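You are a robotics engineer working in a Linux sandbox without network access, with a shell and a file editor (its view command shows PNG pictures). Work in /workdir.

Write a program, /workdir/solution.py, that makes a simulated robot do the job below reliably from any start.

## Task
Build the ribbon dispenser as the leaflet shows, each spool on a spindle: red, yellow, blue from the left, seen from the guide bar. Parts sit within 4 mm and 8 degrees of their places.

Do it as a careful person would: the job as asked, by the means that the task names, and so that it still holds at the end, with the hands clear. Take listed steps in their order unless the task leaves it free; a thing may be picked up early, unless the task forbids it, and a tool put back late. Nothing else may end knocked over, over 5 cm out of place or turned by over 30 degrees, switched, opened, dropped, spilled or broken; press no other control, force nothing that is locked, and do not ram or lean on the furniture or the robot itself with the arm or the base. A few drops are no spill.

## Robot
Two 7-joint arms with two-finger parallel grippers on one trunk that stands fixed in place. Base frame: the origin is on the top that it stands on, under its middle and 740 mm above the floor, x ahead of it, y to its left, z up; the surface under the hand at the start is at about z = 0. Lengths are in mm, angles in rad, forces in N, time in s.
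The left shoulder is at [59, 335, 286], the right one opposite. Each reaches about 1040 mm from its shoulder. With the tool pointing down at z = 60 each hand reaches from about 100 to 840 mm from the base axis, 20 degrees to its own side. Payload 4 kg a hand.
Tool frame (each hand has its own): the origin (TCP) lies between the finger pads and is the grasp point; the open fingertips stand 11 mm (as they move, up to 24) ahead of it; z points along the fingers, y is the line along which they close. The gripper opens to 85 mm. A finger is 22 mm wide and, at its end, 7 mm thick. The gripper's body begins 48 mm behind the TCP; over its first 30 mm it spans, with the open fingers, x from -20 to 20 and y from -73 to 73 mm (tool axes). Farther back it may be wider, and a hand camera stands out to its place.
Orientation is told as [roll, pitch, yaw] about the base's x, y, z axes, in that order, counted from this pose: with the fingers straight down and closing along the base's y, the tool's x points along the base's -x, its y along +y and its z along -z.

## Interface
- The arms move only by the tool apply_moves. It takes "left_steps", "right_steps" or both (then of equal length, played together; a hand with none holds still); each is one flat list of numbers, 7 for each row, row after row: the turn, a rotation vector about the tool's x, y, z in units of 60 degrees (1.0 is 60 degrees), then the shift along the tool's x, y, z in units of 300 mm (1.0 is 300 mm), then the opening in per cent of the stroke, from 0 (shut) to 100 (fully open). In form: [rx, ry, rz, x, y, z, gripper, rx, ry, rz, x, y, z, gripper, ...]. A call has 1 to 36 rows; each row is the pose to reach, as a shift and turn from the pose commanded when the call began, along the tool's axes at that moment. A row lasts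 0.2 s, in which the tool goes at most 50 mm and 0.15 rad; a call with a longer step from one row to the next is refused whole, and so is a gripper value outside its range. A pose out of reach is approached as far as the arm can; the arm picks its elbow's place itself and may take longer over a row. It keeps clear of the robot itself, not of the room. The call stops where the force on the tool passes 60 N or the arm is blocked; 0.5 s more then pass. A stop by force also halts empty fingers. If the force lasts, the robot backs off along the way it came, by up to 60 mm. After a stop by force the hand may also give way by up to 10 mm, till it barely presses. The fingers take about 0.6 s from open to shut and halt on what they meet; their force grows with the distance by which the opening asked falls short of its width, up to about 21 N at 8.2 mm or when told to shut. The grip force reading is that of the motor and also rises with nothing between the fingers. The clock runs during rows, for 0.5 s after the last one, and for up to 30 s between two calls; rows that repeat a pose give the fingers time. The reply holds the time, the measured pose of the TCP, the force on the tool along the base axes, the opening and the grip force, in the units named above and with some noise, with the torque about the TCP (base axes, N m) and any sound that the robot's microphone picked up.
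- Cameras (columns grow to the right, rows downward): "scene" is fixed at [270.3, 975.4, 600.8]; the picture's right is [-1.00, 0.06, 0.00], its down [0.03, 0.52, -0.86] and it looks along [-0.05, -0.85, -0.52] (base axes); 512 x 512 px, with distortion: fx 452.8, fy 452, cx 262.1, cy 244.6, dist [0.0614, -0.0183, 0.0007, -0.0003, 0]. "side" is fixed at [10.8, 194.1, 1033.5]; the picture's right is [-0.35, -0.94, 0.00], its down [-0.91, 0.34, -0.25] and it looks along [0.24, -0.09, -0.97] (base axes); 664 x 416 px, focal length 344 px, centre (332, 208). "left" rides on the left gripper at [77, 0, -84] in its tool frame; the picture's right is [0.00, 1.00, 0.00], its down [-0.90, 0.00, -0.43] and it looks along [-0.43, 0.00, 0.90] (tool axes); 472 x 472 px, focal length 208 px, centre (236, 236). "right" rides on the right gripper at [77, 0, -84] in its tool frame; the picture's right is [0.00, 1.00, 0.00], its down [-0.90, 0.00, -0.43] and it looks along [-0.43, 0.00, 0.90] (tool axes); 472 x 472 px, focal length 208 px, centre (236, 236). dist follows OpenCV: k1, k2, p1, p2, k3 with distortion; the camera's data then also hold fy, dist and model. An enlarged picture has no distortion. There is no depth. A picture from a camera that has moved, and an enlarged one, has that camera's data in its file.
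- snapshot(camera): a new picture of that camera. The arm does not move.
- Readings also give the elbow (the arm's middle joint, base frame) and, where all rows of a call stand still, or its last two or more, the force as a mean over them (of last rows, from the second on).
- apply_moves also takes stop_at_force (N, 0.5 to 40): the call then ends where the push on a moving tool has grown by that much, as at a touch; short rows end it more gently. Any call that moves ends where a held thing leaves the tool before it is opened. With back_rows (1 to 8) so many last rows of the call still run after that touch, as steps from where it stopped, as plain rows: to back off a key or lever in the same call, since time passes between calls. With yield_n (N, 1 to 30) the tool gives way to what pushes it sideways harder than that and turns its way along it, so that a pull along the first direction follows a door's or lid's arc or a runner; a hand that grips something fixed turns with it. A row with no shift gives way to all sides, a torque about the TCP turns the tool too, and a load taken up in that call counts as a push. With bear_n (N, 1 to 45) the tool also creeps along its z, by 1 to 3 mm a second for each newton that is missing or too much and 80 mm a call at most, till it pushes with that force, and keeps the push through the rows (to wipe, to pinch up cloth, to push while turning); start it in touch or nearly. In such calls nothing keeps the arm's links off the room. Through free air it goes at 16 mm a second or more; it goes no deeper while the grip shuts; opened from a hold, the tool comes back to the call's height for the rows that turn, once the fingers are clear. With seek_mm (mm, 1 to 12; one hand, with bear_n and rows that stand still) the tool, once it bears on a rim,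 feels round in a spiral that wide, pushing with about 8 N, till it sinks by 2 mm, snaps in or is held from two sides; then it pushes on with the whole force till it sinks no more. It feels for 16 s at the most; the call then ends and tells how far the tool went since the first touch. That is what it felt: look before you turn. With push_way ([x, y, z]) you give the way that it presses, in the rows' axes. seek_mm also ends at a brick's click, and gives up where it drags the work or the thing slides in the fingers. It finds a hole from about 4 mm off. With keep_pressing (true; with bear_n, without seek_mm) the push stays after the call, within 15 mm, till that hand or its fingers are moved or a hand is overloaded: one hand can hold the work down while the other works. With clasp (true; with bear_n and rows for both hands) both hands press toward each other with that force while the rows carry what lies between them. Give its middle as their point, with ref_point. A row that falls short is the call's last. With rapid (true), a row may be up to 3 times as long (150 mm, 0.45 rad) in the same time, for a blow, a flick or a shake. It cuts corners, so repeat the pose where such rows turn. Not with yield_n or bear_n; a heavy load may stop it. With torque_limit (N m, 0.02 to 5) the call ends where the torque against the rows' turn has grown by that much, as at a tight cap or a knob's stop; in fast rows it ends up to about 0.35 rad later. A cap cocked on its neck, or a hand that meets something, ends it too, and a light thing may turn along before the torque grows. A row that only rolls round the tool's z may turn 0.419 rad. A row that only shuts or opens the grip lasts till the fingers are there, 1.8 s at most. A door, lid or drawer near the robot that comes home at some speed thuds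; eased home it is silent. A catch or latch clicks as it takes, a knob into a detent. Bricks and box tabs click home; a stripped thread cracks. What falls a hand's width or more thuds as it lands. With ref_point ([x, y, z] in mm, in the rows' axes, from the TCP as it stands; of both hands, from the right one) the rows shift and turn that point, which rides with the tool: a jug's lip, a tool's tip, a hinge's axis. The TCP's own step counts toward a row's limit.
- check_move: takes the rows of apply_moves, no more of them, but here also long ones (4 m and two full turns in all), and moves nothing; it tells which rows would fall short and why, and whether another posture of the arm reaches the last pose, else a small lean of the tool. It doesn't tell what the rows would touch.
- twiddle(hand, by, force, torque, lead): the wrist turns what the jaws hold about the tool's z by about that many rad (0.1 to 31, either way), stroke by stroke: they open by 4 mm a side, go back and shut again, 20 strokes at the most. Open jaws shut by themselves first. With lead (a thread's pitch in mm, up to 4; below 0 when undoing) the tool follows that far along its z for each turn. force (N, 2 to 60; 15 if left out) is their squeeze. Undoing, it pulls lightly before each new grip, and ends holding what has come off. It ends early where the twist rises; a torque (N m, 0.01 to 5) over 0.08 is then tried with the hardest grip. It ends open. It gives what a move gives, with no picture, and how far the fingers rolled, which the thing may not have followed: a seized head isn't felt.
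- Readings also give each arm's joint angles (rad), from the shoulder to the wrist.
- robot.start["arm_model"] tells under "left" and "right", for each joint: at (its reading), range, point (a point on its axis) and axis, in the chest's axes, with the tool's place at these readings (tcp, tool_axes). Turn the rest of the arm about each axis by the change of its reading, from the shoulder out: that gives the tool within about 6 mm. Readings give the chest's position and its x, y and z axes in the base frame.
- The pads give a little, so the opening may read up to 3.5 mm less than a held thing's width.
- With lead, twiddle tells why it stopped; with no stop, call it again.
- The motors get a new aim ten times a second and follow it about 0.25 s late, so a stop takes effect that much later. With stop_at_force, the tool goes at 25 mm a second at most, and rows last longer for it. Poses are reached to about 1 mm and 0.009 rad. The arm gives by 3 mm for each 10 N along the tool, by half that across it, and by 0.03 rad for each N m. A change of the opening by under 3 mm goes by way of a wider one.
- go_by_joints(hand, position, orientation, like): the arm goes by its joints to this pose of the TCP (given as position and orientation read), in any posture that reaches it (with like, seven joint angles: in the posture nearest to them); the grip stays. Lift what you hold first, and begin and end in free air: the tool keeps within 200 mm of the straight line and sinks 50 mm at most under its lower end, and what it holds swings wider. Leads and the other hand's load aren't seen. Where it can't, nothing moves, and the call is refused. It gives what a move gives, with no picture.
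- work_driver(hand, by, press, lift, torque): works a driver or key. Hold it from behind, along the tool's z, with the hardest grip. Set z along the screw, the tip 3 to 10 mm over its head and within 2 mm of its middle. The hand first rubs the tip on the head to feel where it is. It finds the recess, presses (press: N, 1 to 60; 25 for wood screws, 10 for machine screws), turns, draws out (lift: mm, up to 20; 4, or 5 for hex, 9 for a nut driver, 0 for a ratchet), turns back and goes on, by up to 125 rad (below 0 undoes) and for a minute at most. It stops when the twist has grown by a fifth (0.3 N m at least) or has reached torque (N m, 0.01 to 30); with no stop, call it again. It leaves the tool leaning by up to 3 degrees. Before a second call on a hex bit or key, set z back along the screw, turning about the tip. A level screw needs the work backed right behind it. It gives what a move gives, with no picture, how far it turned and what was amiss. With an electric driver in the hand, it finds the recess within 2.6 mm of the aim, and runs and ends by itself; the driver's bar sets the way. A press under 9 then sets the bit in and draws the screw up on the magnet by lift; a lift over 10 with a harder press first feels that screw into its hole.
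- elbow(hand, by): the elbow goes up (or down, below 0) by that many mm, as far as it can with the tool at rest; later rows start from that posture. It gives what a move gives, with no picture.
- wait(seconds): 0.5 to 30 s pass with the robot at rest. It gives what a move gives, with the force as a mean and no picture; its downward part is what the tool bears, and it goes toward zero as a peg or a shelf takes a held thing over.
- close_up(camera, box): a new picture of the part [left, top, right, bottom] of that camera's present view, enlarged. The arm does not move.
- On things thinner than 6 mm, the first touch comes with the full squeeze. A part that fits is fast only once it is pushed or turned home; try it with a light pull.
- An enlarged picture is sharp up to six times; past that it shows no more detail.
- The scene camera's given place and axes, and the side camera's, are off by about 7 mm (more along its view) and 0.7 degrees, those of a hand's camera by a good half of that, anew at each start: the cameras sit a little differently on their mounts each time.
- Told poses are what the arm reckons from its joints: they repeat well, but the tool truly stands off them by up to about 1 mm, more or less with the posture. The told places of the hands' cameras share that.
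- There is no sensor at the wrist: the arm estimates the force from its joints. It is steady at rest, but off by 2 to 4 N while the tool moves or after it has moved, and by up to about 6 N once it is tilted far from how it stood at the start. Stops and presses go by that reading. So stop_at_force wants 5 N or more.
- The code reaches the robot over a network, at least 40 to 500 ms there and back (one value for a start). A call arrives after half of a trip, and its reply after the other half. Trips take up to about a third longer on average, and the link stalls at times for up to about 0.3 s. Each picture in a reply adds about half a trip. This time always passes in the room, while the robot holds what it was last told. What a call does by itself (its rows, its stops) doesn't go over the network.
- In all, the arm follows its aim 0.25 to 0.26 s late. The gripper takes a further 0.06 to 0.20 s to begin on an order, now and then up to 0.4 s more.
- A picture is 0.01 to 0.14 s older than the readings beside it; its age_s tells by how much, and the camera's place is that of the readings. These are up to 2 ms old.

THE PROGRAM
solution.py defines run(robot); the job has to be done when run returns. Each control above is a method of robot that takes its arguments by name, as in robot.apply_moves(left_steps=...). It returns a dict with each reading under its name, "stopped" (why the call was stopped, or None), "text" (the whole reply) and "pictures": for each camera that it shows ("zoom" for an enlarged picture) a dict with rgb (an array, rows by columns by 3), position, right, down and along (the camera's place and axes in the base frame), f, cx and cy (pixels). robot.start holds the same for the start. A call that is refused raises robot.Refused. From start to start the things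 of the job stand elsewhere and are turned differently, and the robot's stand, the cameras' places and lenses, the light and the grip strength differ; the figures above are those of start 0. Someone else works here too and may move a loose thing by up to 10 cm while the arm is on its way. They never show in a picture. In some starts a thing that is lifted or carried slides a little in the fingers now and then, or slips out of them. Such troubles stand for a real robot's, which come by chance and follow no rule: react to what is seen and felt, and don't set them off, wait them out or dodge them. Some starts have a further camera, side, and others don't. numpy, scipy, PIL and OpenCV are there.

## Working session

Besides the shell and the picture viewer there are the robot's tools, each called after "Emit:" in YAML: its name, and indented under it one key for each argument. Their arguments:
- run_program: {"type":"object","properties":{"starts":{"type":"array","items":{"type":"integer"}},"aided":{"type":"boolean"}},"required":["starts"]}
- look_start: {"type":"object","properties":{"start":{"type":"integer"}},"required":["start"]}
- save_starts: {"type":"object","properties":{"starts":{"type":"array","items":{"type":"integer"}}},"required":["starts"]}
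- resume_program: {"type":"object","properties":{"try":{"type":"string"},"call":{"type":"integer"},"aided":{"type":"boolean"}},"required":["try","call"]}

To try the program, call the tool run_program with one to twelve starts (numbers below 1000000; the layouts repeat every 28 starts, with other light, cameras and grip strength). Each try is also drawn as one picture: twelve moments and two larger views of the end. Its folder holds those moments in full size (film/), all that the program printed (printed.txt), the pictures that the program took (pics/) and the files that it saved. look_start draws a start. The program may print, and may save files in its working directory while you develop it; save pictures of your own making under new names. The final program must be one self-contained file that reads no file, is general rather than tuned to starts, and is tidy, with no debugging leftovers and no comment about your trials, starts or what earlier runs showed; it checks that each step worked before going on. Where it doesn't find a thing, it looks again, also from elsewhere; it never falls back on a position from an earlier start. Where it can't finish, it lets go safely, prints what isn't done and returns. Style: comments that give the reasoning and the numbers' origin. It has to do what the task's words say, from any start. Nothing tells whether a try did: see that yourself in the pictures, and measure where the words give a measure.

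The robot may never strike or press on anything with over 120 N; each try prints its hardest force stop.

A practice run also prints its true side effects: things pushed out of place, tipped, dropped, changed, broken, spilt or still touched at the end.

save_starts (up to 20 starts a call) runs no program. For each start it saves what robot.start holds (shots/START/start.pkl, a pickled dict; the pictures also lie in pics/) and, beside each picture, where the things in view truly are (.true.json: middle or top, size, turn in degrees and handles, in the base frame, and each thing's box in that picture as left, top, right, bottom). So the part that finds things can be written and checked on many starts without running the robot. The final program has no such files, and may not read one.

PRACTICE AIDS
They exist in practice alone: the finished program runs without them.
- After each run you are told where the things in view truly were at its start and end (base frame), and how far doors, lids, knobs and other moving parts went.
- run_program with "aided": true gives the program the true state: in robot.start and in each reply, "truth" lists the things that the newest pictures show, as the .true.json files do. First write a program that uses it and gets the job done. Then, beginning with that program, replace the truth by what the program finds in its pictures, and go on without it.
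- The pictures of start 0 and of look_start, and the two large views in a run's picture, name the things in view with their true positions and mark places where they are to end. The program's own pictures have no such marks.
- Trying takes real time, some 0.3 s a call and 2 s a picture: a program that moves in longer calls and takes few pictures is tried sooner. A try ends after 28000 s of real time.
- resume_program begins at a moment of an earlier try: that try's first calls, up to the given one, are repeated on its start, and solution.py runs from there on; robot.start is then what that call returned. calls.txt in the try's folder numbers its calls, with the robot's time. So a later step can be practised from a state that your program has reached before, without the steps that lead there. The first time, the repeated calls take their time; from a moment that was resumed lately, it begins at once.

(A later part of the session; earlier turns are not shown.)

```bash
cd /workdir; cat src/60_work.py; cat dev/recorder.py; cat dev/env.py; cat dev/notes.sh; cat /tmp/show.py
```

```text
# ----------------------------------------------------------------------------------------------
# Getting about, and knowing where things are.
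# ----------------------------------------------------------------------------------------------

WRIST_TURNS = (-2.1, 0.0, 2.1)      # three views all round, clear of the last joint's ends
TABLE = ((-160.0, -760.0), (800.0, 760.0))      # as far as the hands reach
ROOM = ((-300.0, -1000.0), (1100.0, 1000.0))
ON_TABLE = (4, 4, 0.3, 0.002, 0.002, 0.06)      # doubts about a thing that stands on the table
GOOD_SUPPORT = 0.65
LOOKOUTS = [np.array([x, y, 0.0]) for x in (150, 480) for y in (-480, -160, 160, 480)]

# What is on the table at the start: name, shape, how many, and the height of its origin.
STOCK = [*((f"{colour} spool", shape, 1, SPOOL_SEAT_Z) for colour, shape in SPOOLS.items()),
         ("spool rest", SPOOL_REST, 1, 0), ("spindle rest", SPINDLE_REST, 1, 0),
         ("bar", BAR, 1, 10), ("cheek", CHEEK, 4, 0)]


class Workplace:
    def __init__(self, robot):
        self.hands = left, right = Hand(robot, "left"), Hand(robot, "right")
        left.other, right.other = right, left
        self.scene, self.views, self.base = Scene(), [], None
        _JOB[0] = self  #dev

    def named(self, name):
        return [thing for thing in self.scene.things if thing.name == name]

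    def others(self, *things):
        return [other for other in self.scene.things if other not in things]

    def travel(self, hand, posture):
        for leg in self.scene.route(hand, posture):
            why = hand.swing(hand.arm.tools(leg[None])[0], leg)
            note("leg", hand.side, leg, np.abs(hand.posture - leg).max(), why)
            if why:
                raise Trouble(f"the {hand.side} arm did not get through ({why})")

    def go(self, hand, posture):
        """Only one hand works at a time; the other waits high beside its column."""
        if not hand.other.parked():
            self.travel(hand.other, np.r_[hand.other.park[:6], hand.other.posture[6].clip(-2.1, 2.1)])
        self.travel(hand, posture)

    def look_round(self, hand, close=None):
        """Whole views with the wrist turned all round; and enlarged ones of `close`, if given."""
        whole, enlarged = [], []
        for wrist in WRIST_TURNS[::-1 if hand.posture[6] > 0 else 1]:
            hand.move(hand.aim @ turn(z=wrist - hand.posture[6]), rest=2)
            whole.append(hand.look())
            if close is not None:
                enlarged.append(hand.look(close.bounds(15)))
        self.views += whole
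        return whole, enlarged

    def viewpoint(self, hand, point, height):
        """The posture nearest over the point in which the hand can look round, or None."""
        offsets = np.mgrid[-240:241:40, -240:241:40].reshape(2, -1).T
        for offset in sorted(offsets, key=np.linalg.norm):
            away = point[:2] + offset - hand.arm.shoulder[:2]
            if NEAREST < np.linalg.norm(away) < FARTHEST:
                posture = hand.hanging_posture(np.linalg.norm(away), height, np.arctan2(away[1], away[0]))
                sweep = np.array([np.r_[posture[:6], wrist] for wrist in np.linspace(-2.1, 2.1, 9)])
                if (hand.arm.within(posture) and self.scene.room(
                        hand, sweep, outline(STROKE), 25, other=hand.other.park).min() > 10):
                    return np.r_[posture[:6], np.copysign(2.1, hand.posture[6])]
        return None

    def look_down_on(self, point, height=260):
        """Look round over the point, with the hand that gets nearest; a load would block the view."""
        options = [(hand, self.viewpoint(hand, point, height)) for hand in self.hands]
        options = [(np.linalg.norm((hand.arm.tools(posture[None])[0, :3, 3] - point)[:2])
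                    + 300 * (hand.load is not None) + 40 * hand.parked(), hand, posture)
                   for hand, posture in options if posture is not None]
        if options:
            _, hand, posture = min(options, key=lambda option: option[0])
            self.go(hand, posture)
            self.look_round(hand)

    def spot(self, shape, stances, known, least_support=0.72):
        pose = find(shape, stances, self.views, known, ROOM if shape is LEAFLET else TABLE, least_support)
        note("find", shape.colour, None if pose is None else np.r_[pose[:3, 3], heading(pose) / DEG],
             sorted([f[:3] for f in FINDS], key=lambda f: -f[0] - f[1])[:3]); FINDS.clear()
        return pose

    def search(self, name, shape, stances, known, near=None, least_support=0.72):
        """The pose of a thing: from the pictures at hand, else from more and more places."""
        middle = np.array([300.0, 0, 0]) if near is None else near
        lookouts = sorted(LOOKOUTS, key=lambda point: np.linalg.norm(point - middle))
        for point in [None] * bool(self.views) + [near] * (near is not None) + lookouts:
            if point is not None:
                self.look_down_on(point)
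            pose = self.spot(shape, stances, known, least_support)
            if pose is not None:
                return pose
        raise Hopeless(f"the {name} is nowhere to be seen")

    def add(self, name, shape, height=0, least_support=0.72):
        pose = self.search(name, shape, [shift(z=height)], self.scene.things, None, least_support)
        self.scene.things.append(Thing(name, shape, pose))
        return self.scene.things[-1]

    def choose_parks(self):
        """Each hand waits 650 mm up, over the other's wrist, and to its own side if no wall is there."""
        for hand in self.hands:
            outward = np.sign(hand.arm.shoulder[1]) * hand.arm.signs[0]
            for degrees in (45, 25, 0, 70, -20, -40):
                hand.park = np.array([outward * degrees * DEG, -0.1, 0, 0.82, 0, 1.95, 0])
                sweep = np.array([np.r_[hand.park[:6], wrist] for wrist in np.linspace(-2.1, 2.1, 7)])
                if self.scene.room(hand, sweep, outline(STROKE), 20, other=np.zeros(7)).min() > 0:
                    break
            note("park", hand.side, degrees)

    def survey(self):
        # Nothing is known yet, so the hands first only rise and turn where they are.
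        for hand in self.hands:
            hand.move(shift(z=max(0.0, 330 - hand.aim[2, 3])) @ hand.aim, opening=STROKE)
            self.look_round(hand)
        # Till the cameras are calibrated their pictures disagree by some mm, so less support will do.
        pose = self.spot(LEAFLET, [np.eye(4)], [], 0.45)
        if pose is None:
            raise Hopeless("the leaflet is not in sight")
        self.scene.things.append(Thing("leaflet", LEAFLET, pose))
        self.scene.fence_in(self.views, self.hands)
        self.choose_parks()
        self.base = base = self.add("base", BASE, 0, 0.55)
        for hand in self.hands:
            posture = self.viewpoint(hand, base.middle, 220)
            if posture is None:
                continue
            self.go(hand, posture)
            _, enlarged = self.look_round(hand, base)
            pose = hand.calibrate([view for view in self.views if view.hand is hand] + enlarged, base)
            base.pose = base.pose if pose is None else pose
            note("base", base.pose[:3, 3], heading(base.pose) / DEG)
        for view in self.views:
            view.camera = view.tool @ view.hand.mount
        self.scene.fence_in(self.views, self.hands)
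        for name, shape, count, height in STOCK:
            for _ in range(count):
                self.add(name, shape, height)
        rest = self.named("spindle rest")[0]
        rest.riders = [Thing("spindle", SPINDLE, rest.pose @ shift(0, seat, SPINDLE_SEAT_Z)) for seat in SPINDLE_SEATS]
        self.scene.things += rest.riders
        self.named("spool rest")[0].riders = [self.named(f"{colour} spool")[0] for colour in BAY_X]

    def measure(self, hand, thing, doubt=ON_TABLE, reach=5.0, view=None):
        """Fit the thing to a close picture. Returns whether it is there."""
        view = hand.look(thing.bounds(reach)) if view is None else view
        fit = fit_edges(thing.shape, thing.pose, [view], doubt, self.others(thing) + hand.held(),
                        slide_twists(reach, min(0.15, reach / thing.shape.radius)))
        note("measure", thing.name, round(fit.support, 2), fit.count, twist_between(thing.pose, fit.pose) * (1, 1, 1, 1e3, 1e3, 1e3))
        if fit.support < GOOD_SUPPORT or fit.count < 25:
            return False
        thing.move_to(fit.pose)
        return True

    def measure_load(self, hand, known=True, view=None):
        """Fit the load to a picture. It may have slid or turned between the pads, but not across them.

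        Once it is known, it counts as unmoved unless the picture speaks against that: a half
        hidden load would fit many poses.
        """
        held = hand.held()[0]
        view = hand.look(held.bounds(5)) if view is None else view
        x, y, z = hand.pose[:3, :3].T
        none, lever = np.zeros(3), held.pose[:3, 3] - apply(hand.pose, (0, 0, tip_ahead(hand.width) - 10))
        along_x, along_y, along_z = (np.r_[axis, none] for axis in (x, y, z))
        about_x, about_y, about_z = (np.r_[np.cross(axis, lever), axis] for axis in (x, y, z))
        doubt = np.array([3 * along_x, 0.7 * along_y, 3 * along_z, 0.01 * about_x, 0.08 * about_y, 0.01 * about_z])
        fit = fit_edges(held.shape, held.pose, [view], doubt, self.scene.things,
                        [5 * along_x, 5 * along_z, 0.14 * about_y, 1.0 * along_y])
        note("load free", held.name, round(fit.support, 2), fit.count, twist_between(hand.load.pose, inverse(hand.pose) @ fit.pose) * (1, 1, 1, 1e3, 1e3, 1e3))
        if known:
            unmoved = fit_edges(held.shape, held.pose, [view], doubt * 0.05, self.scene.things)
            fit = unmoved if unmoved.support > fit.support - 0.08 else fit
        change = twist_between(hand.load.pose, inverse(hand.pose) @ fit.pose)
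        note("load", held.name, round(fit.support, 2), fit.count, change * (1, 1, 1, 1e3, 1e3, 1e3), np.sqrt(np.diag(fit.variance)) * (1, 1, 1, 1e3, 1e3, 1e3))
        if fit.support < GOOD_SUPPORT or fit.count < 25:
            return False
        hand.load.move_to(inverse(hand.pose) @ fit.pose)
        return True

    def stick_out(self, hand, spool, expected, reach):
        """How far along the spool's axis its spindle is off the middle, or None if it doesn't show."""
        pose = spool.pose @ shift(expected) 
        pose[2, 3] -= BORE_PLAY
        x, y, z = pose[:3, :3].T
        none = np.zeros(3)
        doubt = np.array([np.r_[reach * x, none], np.r_[0.3 * y, none], np.r_[0.3 * z, none],
                          *(np.r_[none, 0.005 * axis] for axis in (x, y, z))])
        view = hand.look(Thing("spindle", SPINDLE, pose).bounds(reach))
        others = [thing for thing in self.scene.things if thing.shape is not SPINDLE]
        fit = fit_edges(SPINDLE, pose, [view], doubt, others + [spool], doubt[:1])
        offset = (inverse(spool.pose) @ fit.pose)[0, 3]
        note("stick", round(fit.support, 2), fit.count, expected, offset, np.sqrt(x @ fit.variance[:3, :3] @ x))
        return offset if fit.support > GOOD_SUPPORT and fit.count > 12 else None
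import pickle as _pickle, time as _time, traceback as _tb
class _Rec:
    def __init__(s,robot): s._r=robot; s.start=robot.start; s.Refused=robot.Refused; s.log=[('start',{},robot.start)]
    def __getattr__(s,name):
        def call(**kw):
            try: rep=getattr(s._r,name)(**kw)
            except s._r.Refused as e:
                s.log.append((name,kw,{'refused':str(e)})); raise
            s.log.append((name,kw,rep)); return rep
        return call
_REC=[None]; _JOB=[None]
def _recorded(f,robot):
    r=_Rec(robot); _REC[0]=r; t=_time.time()
    try: f(r)
    except Exception: NOTES.append(_tb.format_exc()); print(_tb.format_exc()[-700:])
    finally:
        _pickle.dump(r.log,open('log.pkl','wb')); open('notes.txt','w').write('\n'.join(NOTES)+'\n')
        j=_JOB[0]
        if j: _pickle.dump(dict(mounts={h.side:h.mount for h in j.hands},parks={h.side:h.park for h in j.hands},fence=j.scene.fence,things=[(t.name,t.pose) for t in j.scene.things]),open('state.pkl','wb'))
        print('real s',round(_time.time()-t),'cpu',round(_time.process_time()))
import sys,glob,pickle,time
sys.path.insert(0,'/workdir/dev')
for _f in sorted(glob.glob('/workdir/src/*.py')): exec(compile(open(_f).read(),_f,'exec'))
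_JOB=[None]; VERBOSE[0]=True
from truth import truth
from mont import mont
np.set_printoptions(precision=2,suppress=True,linewidth=170)
def true_things(layout):
    out=[]
    for t in truth(layout%28):
        n=t['name']; x,y,z=t['centre']; a=t['yaw']*DEG
        if n=='dispenser base': out.append(Thing('base',BASE,on_table(x,y,a)))
        elif n=='dispenser cheek': out.append(Thing('cheek',CHEEK,on_table(x,y,a)))
        elif n=='spool spindle': out.append(Thing('spindle',SPINDLE,on_table(x,y,a+np.pi/2,z)))
        elif n.endswith('ribbon spool'): c=n.split()[0]; out.append(Thing(c+' spool',SPOOLS[c],on_table(x,y,a+np.pi/2,z)))
        elif n=='guide bar': out.append(Thing('bar',BAR,on_table(x,y,a,z)))
        elif n=='spindle rest': out.append(Thing(n,SPINDLE_REST,on_table(x,y,a)))
        elif n=='spool rest': out.append(Thing(n,SPOOL_REST,on_table(x,y,a)))
        elif n=='leaflet': out.append(Thing(n,LEAFLET,on_table(x,y,a)))
        else:
            s=Shape('other'); a_,b_,c_=t['size']; s.box((-a_/2,-b_/2,0),(a_/2,b_/2,c_)); out.append(Thing(n,s,on_table(x,y,a)))
    return out
class FakeRobot:
    class Refused(Exception): pass
    def __init__(s,start): s.start=start
def load_log(run): return pickle.load(open(glob.glob(f'/workdir/runs/{run}*/log.pkl')[0],'rb'))
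def replay(log):
    """yields (index, hand or None, view)"""
    r=FakeRobot(log[0][2]); H={s:Hand(r,s) for s in('left','right')}
    H['left'].other,H['right'].other=H['right'],H['left']
    out=[]
    for i,(m,k,rep) in enumerate(log):
        if 'left_position' in rep:
            for h in H.values(): h.read(rep)
        for n,p in rep.get('pictures',{}).items():
            cam=k.get('camera',n)
            if cam in H: v=H[cam].view_of(p); v.side=cam; v.tool=H[cam].pose; v.posture=H[cam].posture; v.width=H[cam].width
            else: v=View(p,balls=np.vstack([H['left'].balls(),H['right'].balls()]),blockers=[MAST]); v.side=cam
            v.index=i; out.append(v)
    return H,out
def draw(view,things,scale=2,colour=(0,255,0),crop=None):
    im=cv2.resize(np.ascontiguousarray(view.rgb[:,:,::-1]),None,fx=scale,fy=scale,interpolation=cv2.INTER_CUBIC)
    for t in things:
        if view.depth(t.middle)<20: continue
        eye=apply(inverse(t.pose),view.eye)
        loc,_=t.shape.edge_points(eye,max(0.5,2.5/view.scale(t.middle)))
        k=~t.shape.hides(loc,eye); P=apply(t.pose,loc[k])
        for o in things:
            if o is not t and len(P): P=P[~o.hides(P,view.eye)]
        px,s=view.open_at(P)
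        for u,v in (px[s]+0.5)*scale-0.5: im[int(round(v)),int(round(u))]=colour
    if crop is not None:
        px=(view.project(crop)+.5)*scale; lo=np.clip(px.min(0)-10,0,None).astype(int); hi=(px.max(0)+10).astype(int); im=im[lo[1]:hi[1],lo[0]:hi[0]]
    return im
def plan_view(things,title='',extra=(),k=0.55):
    im=np.full((int(800*k),int(1300*k),3),255,np.uint8)
    P=lambda p:np.stack([(650-p[...,1])*k,(700-p[...,0])*k],-1).round().astype(np.int32)
    col={'red spool':(0,0,255),'yellow spool':(0,200,200),'blue spool':(255,0,0),'base':(30,60,120),'bar':(0,140,180)}
    for y in(330,-330):
        c=tuple(int(v) for v in P(np.array([60,y,0]))); cv2.circle(im,c,int(46*k),(120,120,120),-1); cv2.circle(im,c,int(242*k),(200,200,200),1)
    things=[MAST]+list(things)
    for i,t in enumerate(things):
        for c in t.shape.pieces: cv2.polylines(im,[cv2.convexHull(P(apply(t.pose,c)))],True,col.get(t.name,(0,0,0)),1)
        if t.name=='cheek': cv2.circle(im,tuple(int(v) for v in P(apply(t.pose,(0,-42,0)))),3,(0,160,0),-1); cv2.putText(im,str([u for u in things if u.name=='cheek'].index(t)),tuple(int(v)+6 for v in P(t.pose[:3,3])),0,0.4,(0,0,200),1)
    cv2.putText(im,title,(5,20),0,0.7,(0,0,0),2); return im
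SHAPES={'base':BASE,'cheek':CHEEK,'spindle':SPINDLE,'bar':BAR,'leaflet':LEAFLET,'spool rest':SPOOL_REST,'spindle rest':SPINDLE_REST,**{c+' spool':s for c,s in SPOOLS.items()}}
def load_run(run):
    log=load_log(run); st=pickle.load(open(glob.glob(f'/workdir/runs/{run}*/state.pkl')[0],'rb'))
    H,views=replay(log); views=[v for v in views if v.side in H]
    for v in views: v.camera=v.tool@st['mounts'][v.side]
    return log,st,H,views,[Thing(n,SHAPES[n],p) for n,p in st['things'] if n in SHAPES]
def builder_from(run):
    log,st,H,views,things=load_run(run)
    b=Builder(FakeRobot(log[0][2]))
    for h in b.hands: h.mount=st['mounts'][h.side]; h.park=st['parks'][h.side]; h.posture=h.park
    b.scene.fence=st['fence']; b.scene.things=things; b.base=b.named('base')[0]
    return b
#!/bin/bash
grep -v "^\[[0-9]*\] \(leg\|park\|${2:-zzz}\)" /workdir/runs/$1*/notes.txt | sed 's/  */ /g; s/\[ /[/g' | cut -c1-${3:-220}
exec(open('/workdir/dev/env.py').read())
import sys
ims=[]
for a in sys.argv[1:]:
    run,idx=a.split(':'); idx=list(map(int,idx.split(',')))
    log=load_log(run); H,views=replay(log)
    for v in views:
        if v.index+1 in idx and v.side in H:
            im=cv2.resize(np.ascontiguousarray(v.rgb[:,:,::-1]),(500,500),interpolation=cv2.INTER_CUBIC); cv2.putText(im,f'{run} {v.index+1}',(5,18),0,0.55,(0,255,255),1); ims.append(im)
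while len(ims)%3 and len(ims)>3: ims.append(np.zeros_like(ims[0]))
cv2.imwrite('/tmp/v.png',np.vstack([np.hstack(ims[k:k+3]) for k in range(0,len(ims),3)]))
```

```bash
cd /workdir; cat src/70_job.py; ls runs dev; ls /tmp/*.py
```

```text
# ----------------------------------------------------------------------------------------------
# The job, in the leaflet's order: four cheeks, the red, yellow and blue spool, the guide bar.
# ----------------------------------------------------------------------------------------------

CHEEK_SEATS = [shift(x, 0, SLOT_FLOOR) for x in SLOT_X]
SPOOL_BAYS = {colour: shift(x, AXLE_Y, AXLE_Z - 0.5) for colour, x in BAY_X.items()}    # hanging on the spindle
BAR_SEAT = shift(0, BAR_Y, BAR_Z)
# The bar is let go 7 mm deep in the notches, tipped forward: so the hind finger clears the spool.
BAR_RELEASE = shift(0, BAR_Y, 49) @ turn(x=8 * DEG) @ shift(z=9.9)
BASE_DOUBT = (3, 3, 1, 0.004, 0.004, 0.03)
UNREACHABLE = 100.0


class Lost(Trouble):
    """A thing is not where it was last seen."""

    def __init__(self, thing):
        super().__init__(f"the {thing.name} is not where it was")
        self.thing = thing


class Builder(Workplace):
    def __init__(self, robot):
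        super().__init__(robot)
        self.free_slots = list(CHEEK_SEATS)

    # ---- taking and letting go ----

    def holder(self):
        return next((hand for hand in self.hands if hand.load is not None), None)

    def step(self, hand, goal, what, **options):
        why = hand.move(goal, **options)
        if why:
            raise Trouble(f"{what}: {why}")

    def sight(self, hand, thing, doubt=ON_TABLE, view=None):
        """Measure the thing, which must be about where the plan took it to be."""
        before = thing.pose
        if not self.measure(hand, thing, doubt, view=view):
            raise Lost(thing)
        if apart(before, thing.pose)[0] > 6:
            raise Trouble(f"the {thing.name} has moved")

    def take(self, plan):
        hand, part, grasp, way = plan.hand, plan.part, plan.grasp, plan.pick
        note("take", part.name, hand.side, plan.cost, slant_of(way.at) / DEG, slant_of(plan.place.at) / DEG)
        tool = inverse(part.pose) @ way.at
        self.go(hand, way.empty_posture)
        for corner in way.empty[::-1]:      # someone may have moved it meanwhile
            self.step(hand, shift(*corner) @ part.pose @ tool, "coming down", opening=grasp.opening, rest=2)
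            self.sight(hand, part)
        at = part.pose @ tool
        self.step(hand, at, f"reaching round the {part.name}", stop_at_force=12)
        hand.grip(0)
        note("width", hand.width, twist_between(at, hand.pose))
        if not -4 < hand.width - grasp.width < 4:       # the pads give by up to 3.5 mm
            hand.grip(grasp.opening)
            raise Lost(part)
        for thing in [part, *part.riders]:
            self.scene.things.remove(thing)
        for thing in self.scene.things:
            thing.riders = [rider for rider in thing.riders if rider is not part]
        part.pose = at @ inverse(grasp.tool)
        part.move_to(inverse(hand.pose) @ part.pose)
        hand.load, hand.grasp = part, grasp
        for corner in way.loaded:
            self.step(hand, shift(*corner) @ at, f"lifting the {part.name}", step=20)

    def bring(self, hand, anchor, seats):
        """Carry the load to just before one of the seats on the anchor, looking at both on the way.

        Returns the seat's number, the way, and the load's pose there in the anchor's frame.
        """
        grasp = hand.grasp._replace(tool=inverse(hand.load.pose))
        ways = [best_way(self.scene, hand, hand.load, anchor.pose @ seat, grasp, True) for seat in seats]
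        number = next((k for k, way in enumerate(ways) if way is not None), None)
        if number is None:
            raise Trouble(f"the {hand.load.name} can't be put in its place as it is held")
        way = ways[number]
        seat = inverse(anchor.pose) @ way.at @ hand.load.pose
        self.go(hand, way.loaded_posture)
        for corner in way.loaded[::-1]:
            goal = shift(*corner) @ anchor.pose @ seat @ inverse(hand.load.pose)
            self.step(hand, goal, "coming down", step=20, rest=2)
            self.sight_both(hand, anchor, corner is not way.loaded[-1])
        return number, way, seat

    def sight_both(self, hand, anchor, known=True):
        """Load and anchor from one place: the camera's errors then cancel between them."""
        if not self.measure_load(hand, known):
            raise Trouble(f"the {hand.load.name} does not sit in the fingers as it should")
        self.sight(hand, anchor, BASE_DOUBT)

    def miss(self, hand, anchor, seat):
        """By how much the load is off its seat, along the anchor's axes."""
        return (inverse(anchor.pose) @ hand.pose @ hand.load.pose)[:3, 3] - seat[:3, 3]

    def let_go(self, hand, way):
        part = hand.load
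        part.move_to(hand.pose @ part.pose)
        for thing in [part, *part.riders]:
            thing.pose = levelled(thing.pose) if thing.shape in ROUND else thing.pose
            self.scene.things.append(thing)
        hand.load = None
        hand.grip(hand.grasp.release)
        at = hand.aim
        for corner in way.empty:
            self.step(hand, shift(*corner) @ at, "drawing back", step=20)
        return part

    def lower(self, hand, seat, over):
        """Lower the load into its seat in the base; `over` is how far up it is free of the rim.

        The clearances are a few tenths of a mm, so where it lands on the rim the hand feels round.
        """
        for attempt in range(3):
            goal = self.base.pose @ seat @ inverse(hand.load.pose)
            self.step(hand, shift(z=over) @ goal, "lining up", step=20, rest=1)
            why = hand.move(shift(z=-0.7) @ goal, step=5, stop_at_force=8)
            note("lower", why, self.miss(hand, self.base, seat), hand.force)
            if self.miss(hand, self.base, seat)[2] > 2.5:
                why = hand.follow([hand.aim] * 2, bear_n=10, seek_mm=3, push_way=(-hand.aim[2, :3]).tolist())
                hand.aim = hand.pose
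                note("seek", why, self.miss(hand, self.base, seat), hand.force)
            if self.miss(hand, self.base, seat)[2] < 2.5:
                return
            self.step(hand, shift(z=over + 6) @ goal, "backing off", step=20, rest=2)
            self.sight_both(hand, self.base)
        raise Trouble(f"the {hand.load.name} does not go into its place")

    def off_seat(self, hand, part, seat):
        """Look at a part that was let go: (mm, rad) from its seat, or None if it isn't near it."""
        hand.move(hand.aim, rest=1)
        view = hand.look(np.vstack([part.bounds(8), self.base.bounds()]))
        self.measure(hand, self.base, BASE_DOUBT, view=view)
        part.pose = self.base.pose @ seat
        fit = fit_edges(part.shape, part.pose, [view], (1, 1, 4, 0.03, 0.03, 0.02), self.others(part),
                        [(0, 0, 9, 0, 0, 0), (0, 0, 0, *0.08 * part.pose[:3, 1])])
        off = twist_between(part.shape.middle_of(part.pose), part.shape.middle_of(fit.pose))
        note("seated", part.name, round(fit.support, 2), fit.count, off * (1, 1, 1, 1e3, 1e3, 1e3))
        if fit.support < GOOD_SUPPORT:
            return None
        return np.linalg.norm(off[:3]), np.linalg.norm(off[3:])

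    def confirm(self, hand, part, seat):
        off = self.off_seat(hand, part, seat)
        if off is None or off[0] > 3 or off[1] > 5 * DEG:
            raise Hopeless(f"the {part.name} does not sit in its place")

    # ---- the steps ----

    def cheek_plans(self, base_pose):
        """The plans that fill the free slots at the least cost in all, cheapest first."""
        targets = [base_pose @ seat for seat in self.free_slots]
        plans = [best_plans(self.scene, self.hands, cheek, targets) for cheek in self.named("cheek")]
        costs = np.array([[UNREACHABLE if plan is None else plan.cost for plan in row] for row in plans])
        pairs = sorted(zip(*linear_sum_assignment(costs)), key=lambda pair: costs[pair])
        return [(costs[row, column], plans[row][column], column) for row, column in pairs]

    def choose_front(self):
        """Both long sides of the base are alike, so the front is the one that suits the hands best."""
        def cost(pose):
            jobs = [(self.named(f"{colour} spool")[0], bay) for colour, bay in SPOOL_BAYS.items()]
            plans = [best_plans(self.scene, self.hands, part, [pose @ seat])[0]
                     for part, seat in jobs + [(self.named("bar")[0], BAR_RELEASE)]]
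            total = sum(UNREACHABLE if plan is None else plan.cost for plan in plans) + sum(
                entry[0] for entry in self.cheek_plans(pose))
            note("front", total)
            return total
        self.base.pose = min((self.base.pose @ turn(z=flip) for flip in FLIPS), key=cost)

    def fetch(self, parts, target):
        plans = [best_plans(self.scene, self.hands, part, [target])[0] for part in parts]
        plans = [plan for plan in plans if plan is not None]
        if not plans:
            raise Hopeless(f"no hand can bring the {parts[0].name} to its place")
        self.take(min(plans, key=lambda plan: plan.cost))

    def set_cheek(self):
        if self.holder() is None:
            _, plan, slot = self.cheek_plans(self.base.pose)[0]
            if plan is None:
                raise Hopeless("no hand can bring a cheek to its slot")
            self.free_slots.insert(0, self.free_slots.pop(slot))
            self.take(plan)
        hand = self.holder()
        number, way, seat = self.bring(hand, self.base, self.free_slots)
        self.lower(hand, seat, 15)
        cheek = self.let_go(hand, way)
        self.confirm(hand, cheek, seat)
        self.scene.things.remove(cheek)     # from now on it counts as a part of the base
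        self.base.shape = self.base.shape.joined(CHEEK, self.free_slots.pop(number))

    def thread_spindle(self, spool):
        if self.holder() is None:
            taken = [rider for thing in self.scene.things if thing.shape in ROUND for rider in thing.riders]
            self.fetch([part for part in self.named("spindle") if part not in taken], spool.pose)
        hand = self.holder()
        _, way, seat = self.bring(hand, spool, [np.eye(4)])
        out, start = unit(way.loaded[0]), spool.pose
        out = start[:3, 0] * np.sign(start[:3, 0] @ out)
        home = start @ frame(seat[:3, :3]) @ inverse(hand.load.pose)

        def pushed():
            return (start[:3, 3] - spool.pose[:3, 3]) @ out

        def to_go():
            return (hand.held()[0].pose[:3, 3] - spool.pose[:3, 3]) @ out

        # The spool slides on its rails at a touch, most of all where the spindle lifts it.
        low = 0.2
        self.step(hand, shift(*40 * out - low * UP) @ home, "lining up", rest=1)
        while to_go() > 14:
            before = pushed()
            goal = max(to_go() - 9.5, 12) - before
            why = hand.move(shift(*goal * out - low * UP) @ home, step=3, stop_at_force=8, rest=2)
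            ok = self.measure(hand, spool, BASE_DOUBT, 10)
            note("thread", why, ok, to_go(), pushed(), self.miss(hand, spool, np.eye(4)), hand.force)
            if why or not ok or pushed() > 12:
                raise Trouble(f"the spindle does not go into the {spool.name}")
            low += 0.3 * (pushed() - before > 3)
        # Its weight is in the bore now. Let go, it lies loose and can be pushed home without drag.
        spindle, sign = hand.load, np.sign(out @ start[:3, 0])
        offset, hand.load = to_go() * sign, None
        hand.grip(hand.grasp.release)
        self.step(hand, shift(*(END_HOLD + 3) * out) @ hand.aim, "drawing back", step=10)
        hand.grip(0)
        tool = start @ frame(seat[:3, :3]) @ hand.grasp.tool
        short = 0.0
        for attempt in range(3):
            self.step(hand, shift(*(END_HOLD - short - pushed()) * out) @ tool, "pushing the spindle home", step=3, stop_at_force=8, rest=2)
            self.measure(hand, spool, BASE_DOUBT, 6)
            offset = self.stick_out(hand, spool, 0, 5)
            note("push", pushed(), offset, hand.force)
            if offset is None or offset * sign < 1:
                break
        spindle.pose = spool.pose @ shift(offset or 0.0)
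        spool.riders = [spindle]
        self.scene.things.append(spindle)
        for corner in way.empty:
            self.step(hand, shift(*corner) @ way.at, "drawing back", step=20)

    def hang_spool(self, spool, bay):
        if self.holder() is None:
            self.fetch([spool], self.base.pose @ bay)
        hand = self.holder()
        _, way, seat = self.bring(hand, self.base, [bay])
        # The spindle has 1 mm of play between the cheeks' ribs, the spool 2 mm between the cheeks.
        stick_out = self.stick_out(hand, hand.held()[0], 0, 5) or 0.0
        self.lower(hand, seat @ shift(-np.clip(stick_out, -1.2, 1.2)), 46)
        self.let_go(hand, way)
        self.confirm(hand, spool, bay)
        self.base.riders.append(spool)

    def lay_bar(self, bar):
        if self.holder() is None:
            self.fetch([bar], self.base.pose @ BAR_RELEASE)
        hand = self.holder()
        _, way, seat = self.bring(hand, self.base, [BAR_RELEASE])
        self.lower(hand, seat, 11)
        self.let_go(hand, way)
        self.confirm(hand, bar, BAR_SEAT)
        self.base.riders.append(bar)

    def next_step(self):
        if self.free_slots:
            return self.set_cheek
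        for colour, bay in SPOOL_BAYS.items():
            spool = self.parts[f"{colour} spool"]
            if spool not in self.base.riders:
                if not spool.riders:
                    return functools.partial(self.thread_spindle, spool)
                return functools.partial(self.hang_spool, spool, bay)
        if self.parts["bar"] not in self.base.riders:
            return functools.partial(self.lay_bar, self.parts["bar"])
        return None

    def build(self):
        self.survey()
        self.parts = {thing.name: thing for thing in self.scene.things}
        self.choose_front()
        while (step := self.next_step()) is not None:
            step()


def run(robot):
    builder = Builder(robot)
    try:
        builder.build()
    except (Trouble, Hopeless) as trouble:
        note("END", trouble)
        print(f"Not finished: {trouble}.")
        for hand in builder.hands:
            if not hand.parked():
                hand.look()
                hand.move(shift(z=60) @ hand.aim); hand.look()
dev:
build.py
env.py
lib.py
measure.py
mont.py
notes.sh
recorder.py
shape0.py
truth.py

runs:
003_start0
004_start0
006_start7
007_start7
008_start7
009_start200
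009_start201
009_start202
009_start203
009_start204
009_start205
009_start206
009_start207
009_start208
009_start209
009_start210
009_start211
010_start0
010_start205
011_start0
012_start0
012_start13
012_start6
013_start0
013_start13
013_start6
014_start0
014_start13
014_start29
014_start6
014_start63
014_start92
/tmp/a.py
/tmp/b.py
/tmp/c.py
/tmp/col.py
/tmp/det.py
/tmp/feas.py
/tmp/hu.py
/tmp/leaf.py
/tmp/lf.py
/tmp/m.py
/tmp/show.py
/tmp/t.py
/tmp/t1.py
/tmp/t2.py
```

View /workdir/start0/pics/000_scene.png

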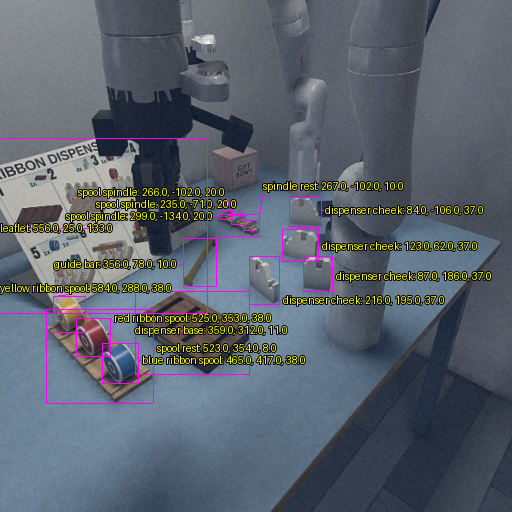

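```bash
cd /workdir; ls runs/014_start0 runs/014_start0/film | head -40; bash dev/notes.sh 014_start0 'find\|load free' 200 | head -150; cat /tmp/feas.py; cat dev/truth.py
```

```text
runs/014_start0:
calls.txt
film
film.png
log.pkl
notes.txt
pics
printed.txt
solution.py
state.pkl

runs/014_start0/film:
00_0s.png
01_17s.png
02_48s.png
03_106s.png
04_132s.png
05_175s.png
06_210s.png
07_265s.png
08_310s.png
09_364s.png
10_458s.png
11_511s.png
[26] calibrate left 9 [3.29 -0.55 3.29] [2.7 -11.58 -0.11] 1.45
[26] base [358.98 311.77 0. ] -42.38
[37] calibrate right 9 [-0.88 -1.67 -3.18] [-2.18 2.57 4.16] 1.72
[37] base [358.53 311.72 0. ] -42.2
[37] front 4.12
[37] front 3.64
[37] take cheek left 0.3 0.04 0.
[42] measure cheek 0.9 444 [-0.68 0.74 0.53 -0.16 1.64 1.93]
[44] measure cheek 0.89 413 [0.34 -0.14 -0.21 0.67 -1.79 0.26]
[46] width 14.1 [-0.35 0.14 -0.35 0. -0. 0. ]
[51] load cheek 0.89 321 [0.08 -0.15 0.16 2.17 3.18 0.13] [0.15 0.14 0.08 2.29 2.44 2.02]
[52] measure base 0.99 768 [0.26 0.02 -0.09 0.36 -0.13 -3.13]
[54] load cheek 0.86 319 [-0.04 -0.01 0.02 -0.12 -0.9 0.16] [0.06 0.06 0.07 1.14 1.07 0.44]
[55] measure base 0.92 660 [-0.1 0.16 -0.15 0.3 -0.03 -0.47]
[57] lower None [-0.14 -0.29 0.28] [-1.1 0.6 3.9]
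[62] measure base 0.96 812 [0.23 -0.15 0.43 0.83 -0.1 0.56]
[62] seated cheek 0.94 263 [0.08 0.03 0.05 -2.66 -3.25 -0.22]
[62] take cheek left 0.42 6.01 5.93
[65] measure cheek 0.9 453 [0.71 0.06 0.55 -0.1 -0.31 -2.75]
[67] measure cheek 0.93 458 [0.27 0.08 0.27 -0.6 -0.46 -0.62]
[69] width 14.1 [-0.28 0.25 0.38 0. -0. 0. ]
[74] load cheek 0.89 344 [0.01 -0.03 -0.05 -3.97 2.39 -1.76] [0.12 0.11 0.08 1.86 2. 1.88]
[75] measure base 0.95 778 [-0.36 0.14 -0.21 -1.17 0.53 -0.02]
[77] load cheek 0.91 344 [0.01 -0.01 -0.02 0.02 -0.08 -0.06] [0.07 0.07 0.07 1.13 1.06 0.43]
[78] measure base 0.97 874 [0.33 -0.15 0.26 -0.41 -1.15 0.85]
[80] lower None [0.36 -0.03 0.02] [-2.3 0.8 3.2]
[85] measure base 0.96 860 [0.19 -0.17 -0.51 0.05 -0.62 0.73]
[85] seated cheek 0.97 211 [0.18 0.26 1.26 -5.91 -4.3 3.75]
[85] take cheek right 0.68 0.16 0.09
[89] measure cheek 0.87 446 [0.03 -0.02 0.27 -2.04 0.45 2.11]
[91] measure cheek 0.89 422 [-0.11 0.11 -0.02 0.54 0.46 -0.29]
[93] width 14.1 [-0.33 -0.03 -0.09 -0. -0. 0. ]
[98] load cheek 0.88 324 [0.18 0.1 -0.09 -2.98 1.89 -0.11] [0.13 0.13 0.09 2.18 2.26 1.89]
[99] measure base 0.93 950 [0.19 -0.05 0.2 -0.07 1.3 0. ]
[101] load cheek 0.89 326 [0.05 0.01 -0.02 0. -0.07 0.03] [0.06 0.07 0.07 1.16 1.07 0.43]
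[102] measure base 0.94 970 [0.03 0.13 0.04 -1.7 2.73 0.61]
[104] lower None [-0.18 -0.53 0.34] [0.6 -0.8 1.8]
[109] measure base 0.92 1008 [0.12 -0.04 -0.22 1.44 -1.9 -0.11]
[109] seated cheek 0.92 202 [0.25 0.3 0.77 -1.58 0.92 0.8 ]
[109] take cheek right 0.74 6.03 5.96
[113] measure cheek 0.87 459 [0.31 -0.21 0.61 0.69 0.53 6.05]
[115] measure cheek 0.85 426 [0.12 0.15 0.09 -0.4 0.03 -0.53]
[117] width 14.1 [-0.39 -0.59 0.19 -0. -0. 0. ]
[123] load cheek 0.88 292 [-0.01 -0.33 -0.15 -3.49 0.73 3.19] [0.14 0.13 0.1 2.3 2.4 1.97]
[124] measure base 0.93 1076 [0.38 0.07 0.26 -1.33 -0.4 0.94]
[126] load cheek 0.88 292 [-0.01 0. -0. 0.18 -0.36 -0.19] [0.06 0.06 0.08 1.17 1.07 0.45]
[127] measure base 0.93 805 [-0.48 -0.24 -0.28 0.87 -0.19 -0.21]
[129] lower None [-0.11 -0.22 0.22] [0.7 -1.4 2.4]
[134] measure base 0.93 1182 [-0.08 -0.21 0.32 -3.04 3.16 0.55]
[134] seated cheek 0.92 211 [0.39 0.12 0.64 1.42 -2.89 0.6 ]
[134] take spindle left 0.3 0.04 0.02
[139] measure spindle 0.92 256 [0.5 0.18 0.96 -1.49 1.5 -7.43]
[141] measure spindle 0.86 306 [-0.03 0.41 -0.34 -0.23 0.23 1.84]
[143] width 11.7 [-0.44 -0.15 -0.35 0. -0. 0. ]
[148] load spindle 0.94 246 [-0.16 -0.2 0.13 0.22 -5.04 5.21] [0.04 0.04 0.14 7.7 7.07 1.31]
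[149] measure red spool 0.97 583 [0.04 0.04 -0.17 0.19 -0.21 1.3 ]
[151] load spindle 0.89 225 [-0.1 -0.02 0.22 0.02 -4.69 0.01] [0.04 0.04 0.12 2.02 2.17 0.44]
[152] measure red spool 0.89 451 [-0.25 0.12 -0.07 0.05 -0.06 0.53]
[155] measure red spool 0.87 640 [0.09 -0.27 -0.11 -0.35 0.39 1.05]
[155] thread None True 30.63 -0.12 [30.63 -0.36 -0.19] [-1.79 -1.28 -0.61]
[157] measure red spool 0.91 677 [-0.05 0.85 0.43 1.09 -1.2 -2.73]
[157] thread None True 21.88 0.42 [21.88 -0.12 -0.53] [-1.18 -0.07 -0.69]
[159] measure red spool 0.95 626 [0.17 -0.27 -0.38 -0.78 0.86 0.43]
[159] thread None True 12.85 0.36 [12.85 -0.09 -0.33] [-1.22 -0.46 -0.36]
[164] measure red spool 0.93 763 [0.1 -0.08 0.14 0.14 -0.15 -0.18]
[165] stick 0.97 119 0 -0.68 0.05
[165] push 0.38 -0.68 [-0.97 -0.46 -0.6 ]
[167] take red spool left 0.01 0.01 0.29
[170] measure red spool 0.98 1029 [-0.1 0.08 0.12 0.17 -0.19 -0.42]
[172] measure red spool 0.96 998 [-0. -0.03 0.05 -0.12 0.13 -0.01]
[174] width 55.7 [-0.39 0.21 -0.43 -0. 0. 0. ]
[179] load red spool 0.95 730 [0.02 -0.6 0.34 0.26 -0.23 -0.83] [0.02 0.02 0.03 7.42 6.72 0.9 ]
[180] measure base 0.92 688 [-0.17 0.52 0.19 -1.06 -0.3 -2.55]
[182] load red spool 0.96 732 [0.01 -0. -0.02 0. -0.16 0.02] [0.02 0.02 0.03 0.56 0.57 0.44]
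[183] measure base 0.9 836 [-0.24 0.01 -0.08 0.97 -0.68 2.07]
[184] stick 0.97 131 0 -0.72 0.12
[186] lower None [0.16 0.43 -0.63] [0.7 1.7 1. ]
[191] measure base 0.93 1454 [0.24 -0.08 -0.19 1.03 -1.22 -0.13]
[191] seated red spool 0.85 400 [-0.42 -0.09 -0.04 -5.87 -6.41 1.26]
[191] take spindle left 0. 0.04 0.05
[194] measure spindle 0.92 256 [-0.53 1.16 1.08 -1.51 1.52 -7.04]
[196] measure spindle 0.9 303 [0.04 0.02 -0.26 0.13 -0.13 0.74]
[198] width 12.1 [-0.04 0.21 0.01 0. -0. 0. ]
[204] load spindle 0.95 245 [-0.02 -0.17 0.12 0.24 -6.02 8.38] [0.04 0.04 0.14 7.59 7.2 1.31]
[205] measure yellow spool 0.93 619 [0.59 -0.29 -0.28 -1.49 1.63 -23.87]
[207] load spindle 0.86 227 [-0.11 -0. 0.22 0. -5.35 0.04] [0.05 0.04 0.12 2.04 2.19 0.44]
[208] measure yellow spool 0.92 454 [0.08 0.13 -0.1 0.47 -0.52 0.79]
[211] measure yellow spool 0.98 641 [-0.24 -0.24 -0.24 6.73 -7.41 -1.85]
[211] thread None True 31.1 0.34 [31.1 0.05 0.09] [0.8 1.14 -1.26]
[213] measure yellow spool 0.89 665 [-0.52 -0.51 0.34 -6.34 6.97 1.17]
[213] thread None True 21.97 1.06 [21.97 -0.07 -0.93] [0.31 0.12 0.05]
[215] measure yellow spool 0.96 627 [0.13 0.1 -0.08 -0.24 0.27 -0.18]
[215] thread None True 11.99 0.9 [11.99 -0.16 -0.17] [0.17 2.05 -0.43]
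[220] measure yellow spool 0.94 761 [0.02 0.11 -0.04 -0.38 0.41 0.7 ]
[221] stick 0.95 119 0 -1.19 0.06
[221] push 0.81 -1.19 [0.12 1.61 -1.47]
[223] take yellow spool left 0.01 0.06 0.18
[226] measure yellow spool 0.96 1017 [0.08 0.03 0.18 0.76 -0.83 -0.81]
[228] measure yellow spool 0.96 981 [-0.13 0.18 -0.27 -0.87 0.96 -0. ]
[230] width 55.7 [0.01 0.1 0.11 -0. 0. -0. ]
[235] load yellow spool 0.95 738 [0.09 -0.06 -0.12 0.04 0.39 0.23] [0.02 0.02 0.03 7.38 6.77 0.89]
[236] measure base 0.92 882 [-0.1 -0.24 0.19 0.96 -1.69 -1.93]
[238] load yellow spool 0.96 734 [0.02 -0. 0. 0. 0.09 0.02] [0.02 0.02 0.03 0.56 0.57 0.44]
[239] measure base 0.94 804 [0.19 0.01 0.37 -0.11 -0.91 2.21]
[240] stick 0.95 133 0 -1.25 0.12
[242] lower None [0.35 0.1 -1. ] [-2.1 1.1 1.6]
[247] measure base 0.92 1200 [-0.16 -0.19 -0.16 0.08 1.13 -1.23]
[247] seated yellow spool 0.88 345 [0.42 -0.74 -0.34 2.15 2.36 -4.68]
[247] take spindle left 0. 0.04 0.01
[250] measure spindle 0.92 256 [-0.46 0.24 1.31 -1.84 1.86 -8.64]
[252] measure spindle 0.9 303 [0.23 0.2 -0.33 -0.29 0.29 1.33]
[254] width 12.1 [-0.1 -0.14 -0.55 0. -0. 0.01]
[259] load spindle 0.95 244 [-0.25 0.02 0.69 0.14 -1.13 11.2 ] [0.04 0.04 0.15 7.74 7.05 1.35]
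[260] measure blue spool 0.93 605 [-0.02 0.09 0.15 1.59 -1.75 -3.06]
[262] load spindle 0.87 226 [-0.05 -0. 0.12 0. -3.18 -0.09] [0.05 0.04 0.12 2.12 2.24 0.44]
[263] measure blue spool 0.88 452 [-0.46 -0.13 -0.26 -1.62 1.77 0.93]
[266] measure blue spool 0.88 640 [0.12 -0.06 0.03 1.17 -1.27 0.49]
[266] thread None True 31.72 0.05 [-31.73 -0.08 -0.04] [-2.59 0.84 -0.49]
[268] measure blue spool 0.91 668 [0.19 0.09 0.2 -1.1 1.21 -0.51]
[268] thread None True 22.66 0.25 [-22.66 0.17 -0.49] [-2.75 0.56 -0.16]
[270] measure blue spool 0.96 623 [0.15 0.14 -0.39 0.33 -0.36 -0.12]
[270] thread None True 13.73 0.45 [-13.73 0.09 -0.7 ] [-1.65 0.45 -0.6 ]
[275] measure blue spool 0.93 761 [0.04 0.04 0.05 -0.1 0.12 -0.35]
[276] stick 0.91 118 0 0.81 0.06
[276] push 0.51 0.81 [-2.27 -0.46 -0.46]
[278] take blue spool left 0.01 0.03 0.12
[281] measure blue spool 0.98 1024 [0.01 -0.42 0.13 0.08 -0.09 0.17]
[283] measure blue spool 0.96 987 [-0.14 0.24 -0.12 0.02 -0.02 -0.1 ]
[285] width 55.7 [-0.06 -0.23 0.33 -0. -0. -0. ]
[290] load blue spool 0.95 739 [-0.09 -0. -0.19 0.01 -0.05 2.58] [0.02 0.02 0.03 7.38 6.76 0.87]
[291] measure base 0.91 733 [0.05 0.11 -0.14 1.2 -2.57 -0.85]
[293] load blue spool 0.95 740 [-0.01 0. 0. -0. 0.08 0. ] [0.02 0.02 0.03 0.56 0.57 0.43]
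[294] measure base 0.91 779 [-0.12 0.19 -0.22 0.22 0.82 1.14]
[295] stick 0.94 131 0 -0.86 0.12
[297] lower None [-0.11 -0.04 -0.42] [-0.3 1.2 1.7]
[302] measure base 0.91 1208 [-0.19 0.03 0.29 -0.03 2.15 0.28]
[302] seated blue spool 0.85 405 [0.52 -0.06 -0.04 5.01 5.48 -3.21]
[302] take bar left 0.28 0.07 8.02
[305] measure bar 0.97 404 [0.7 -0.29 -0.35 -0.85 0.11 -0.9 ]
[307] measure bar 0.98 412 [-0.2 0.72 -0.09 0.28 3.31 0.92]
[309] width 7.9 [0.05 0.24 -0.34 0. 0. 0. ]
[314] load bar 0.96 250 [0.75 0.08 0.21 -1.36 -8.53 0.27] [0.07 0.05 0.34 3.78 4.8 1.03]
[315] measure base 0.9 660 [0.24 0.23 0.32 -1.06 -0.9 -0.76]
[317] load bar 0.93 245 [-0.07 -0. 0.03 -0. 0.75 -0.16] [0.04 0.04 0.13 1.36 1.49 0.49]
[318] measure base 0.94 451 [0.79 -0.43 -0.13 -1.52 -0.45 -0.21]
[320] lower None [0.03 0.38 -0.53] [-1.6 -1.2 -1.3]
[325] measure base 0.87 800 [-0.77 -0.18 -0.18 -1.2 1.19 -3.51]
[325] seated bar 0.99 214 [0.48 -0.8 -4.08 -10.28 -42.06 7.62]
[325] END the bar does not sit in its place
exec(open('/workdir/dev/env.py').read())
def tilt(g): return np.degrees(np.arccos(-g.tool[2,2]))
def d(p): return '----' if p is None else '%s%.0f/%.0f(%.1f)'%(p.hand.side[0].upper(),tilt(p.grasp),tilt(p.end_grasp),p.cost)
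for k in map(int,sys.argv[1:]):
    H,v=replay([('start',{},pickle.load(open(f'shots/{k}/start.pkl','rb')))])
    for h,s in((H['left'],1),(H['right'],-1)): h.park=h.hanging_posture(230,520,s*0.8)
    hc=[(h,0) for h in H.values()]
    for flip in FLIPS:
        t0=time.time(); sc=Scene(); sc.things=true_things(k); N=lambda n:[t for t in sc.things if t.name==n]
        B=N('base')[0].pose@turn(z=flip); out=[]
        for x,c in zip(SLOT_X,N('cheek')):
            tg=B@shift(x,0,10); p=best_plan(sc,hc,c,cheek_grasps(),tg); out.append(d(p)); c.pose=tg
        for (col,x),sp in zip(BAY_X.items(),N('spindle')):
            s=N(col+' spool')[0]
            p=best_plan(sc,hc,sp,spindle_grasps(),s.pose,42); out.append('| '+d(p)); sc.things.remove(sp)
            tg=B@shift(x,AXLE_Y,AXLE_Z); p=best_plan(sc,hc,s,spool_grasps(),tg); out.append(d(p)); s.pose=tg
        p=best_plan(sc,hc,N('bar')[0],bar_grasps(),B@shift(0,BAR_Y-8,BAR_Z+14)); out.append('| '+d(p))
        print(k,'%.0fs'%(time.time()-t0),*out,flush=True)
import pickle, json, glob
import numpy as np
def truth(i):
    th={}
    for f in glob.glob(f'/workdir/shots/{i}/pics/*.true.json'):
        for t in json.load(open(f))['things']:
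            th[(t['name'],tuple(t['centre']))]=t
    return list(th.values())
```

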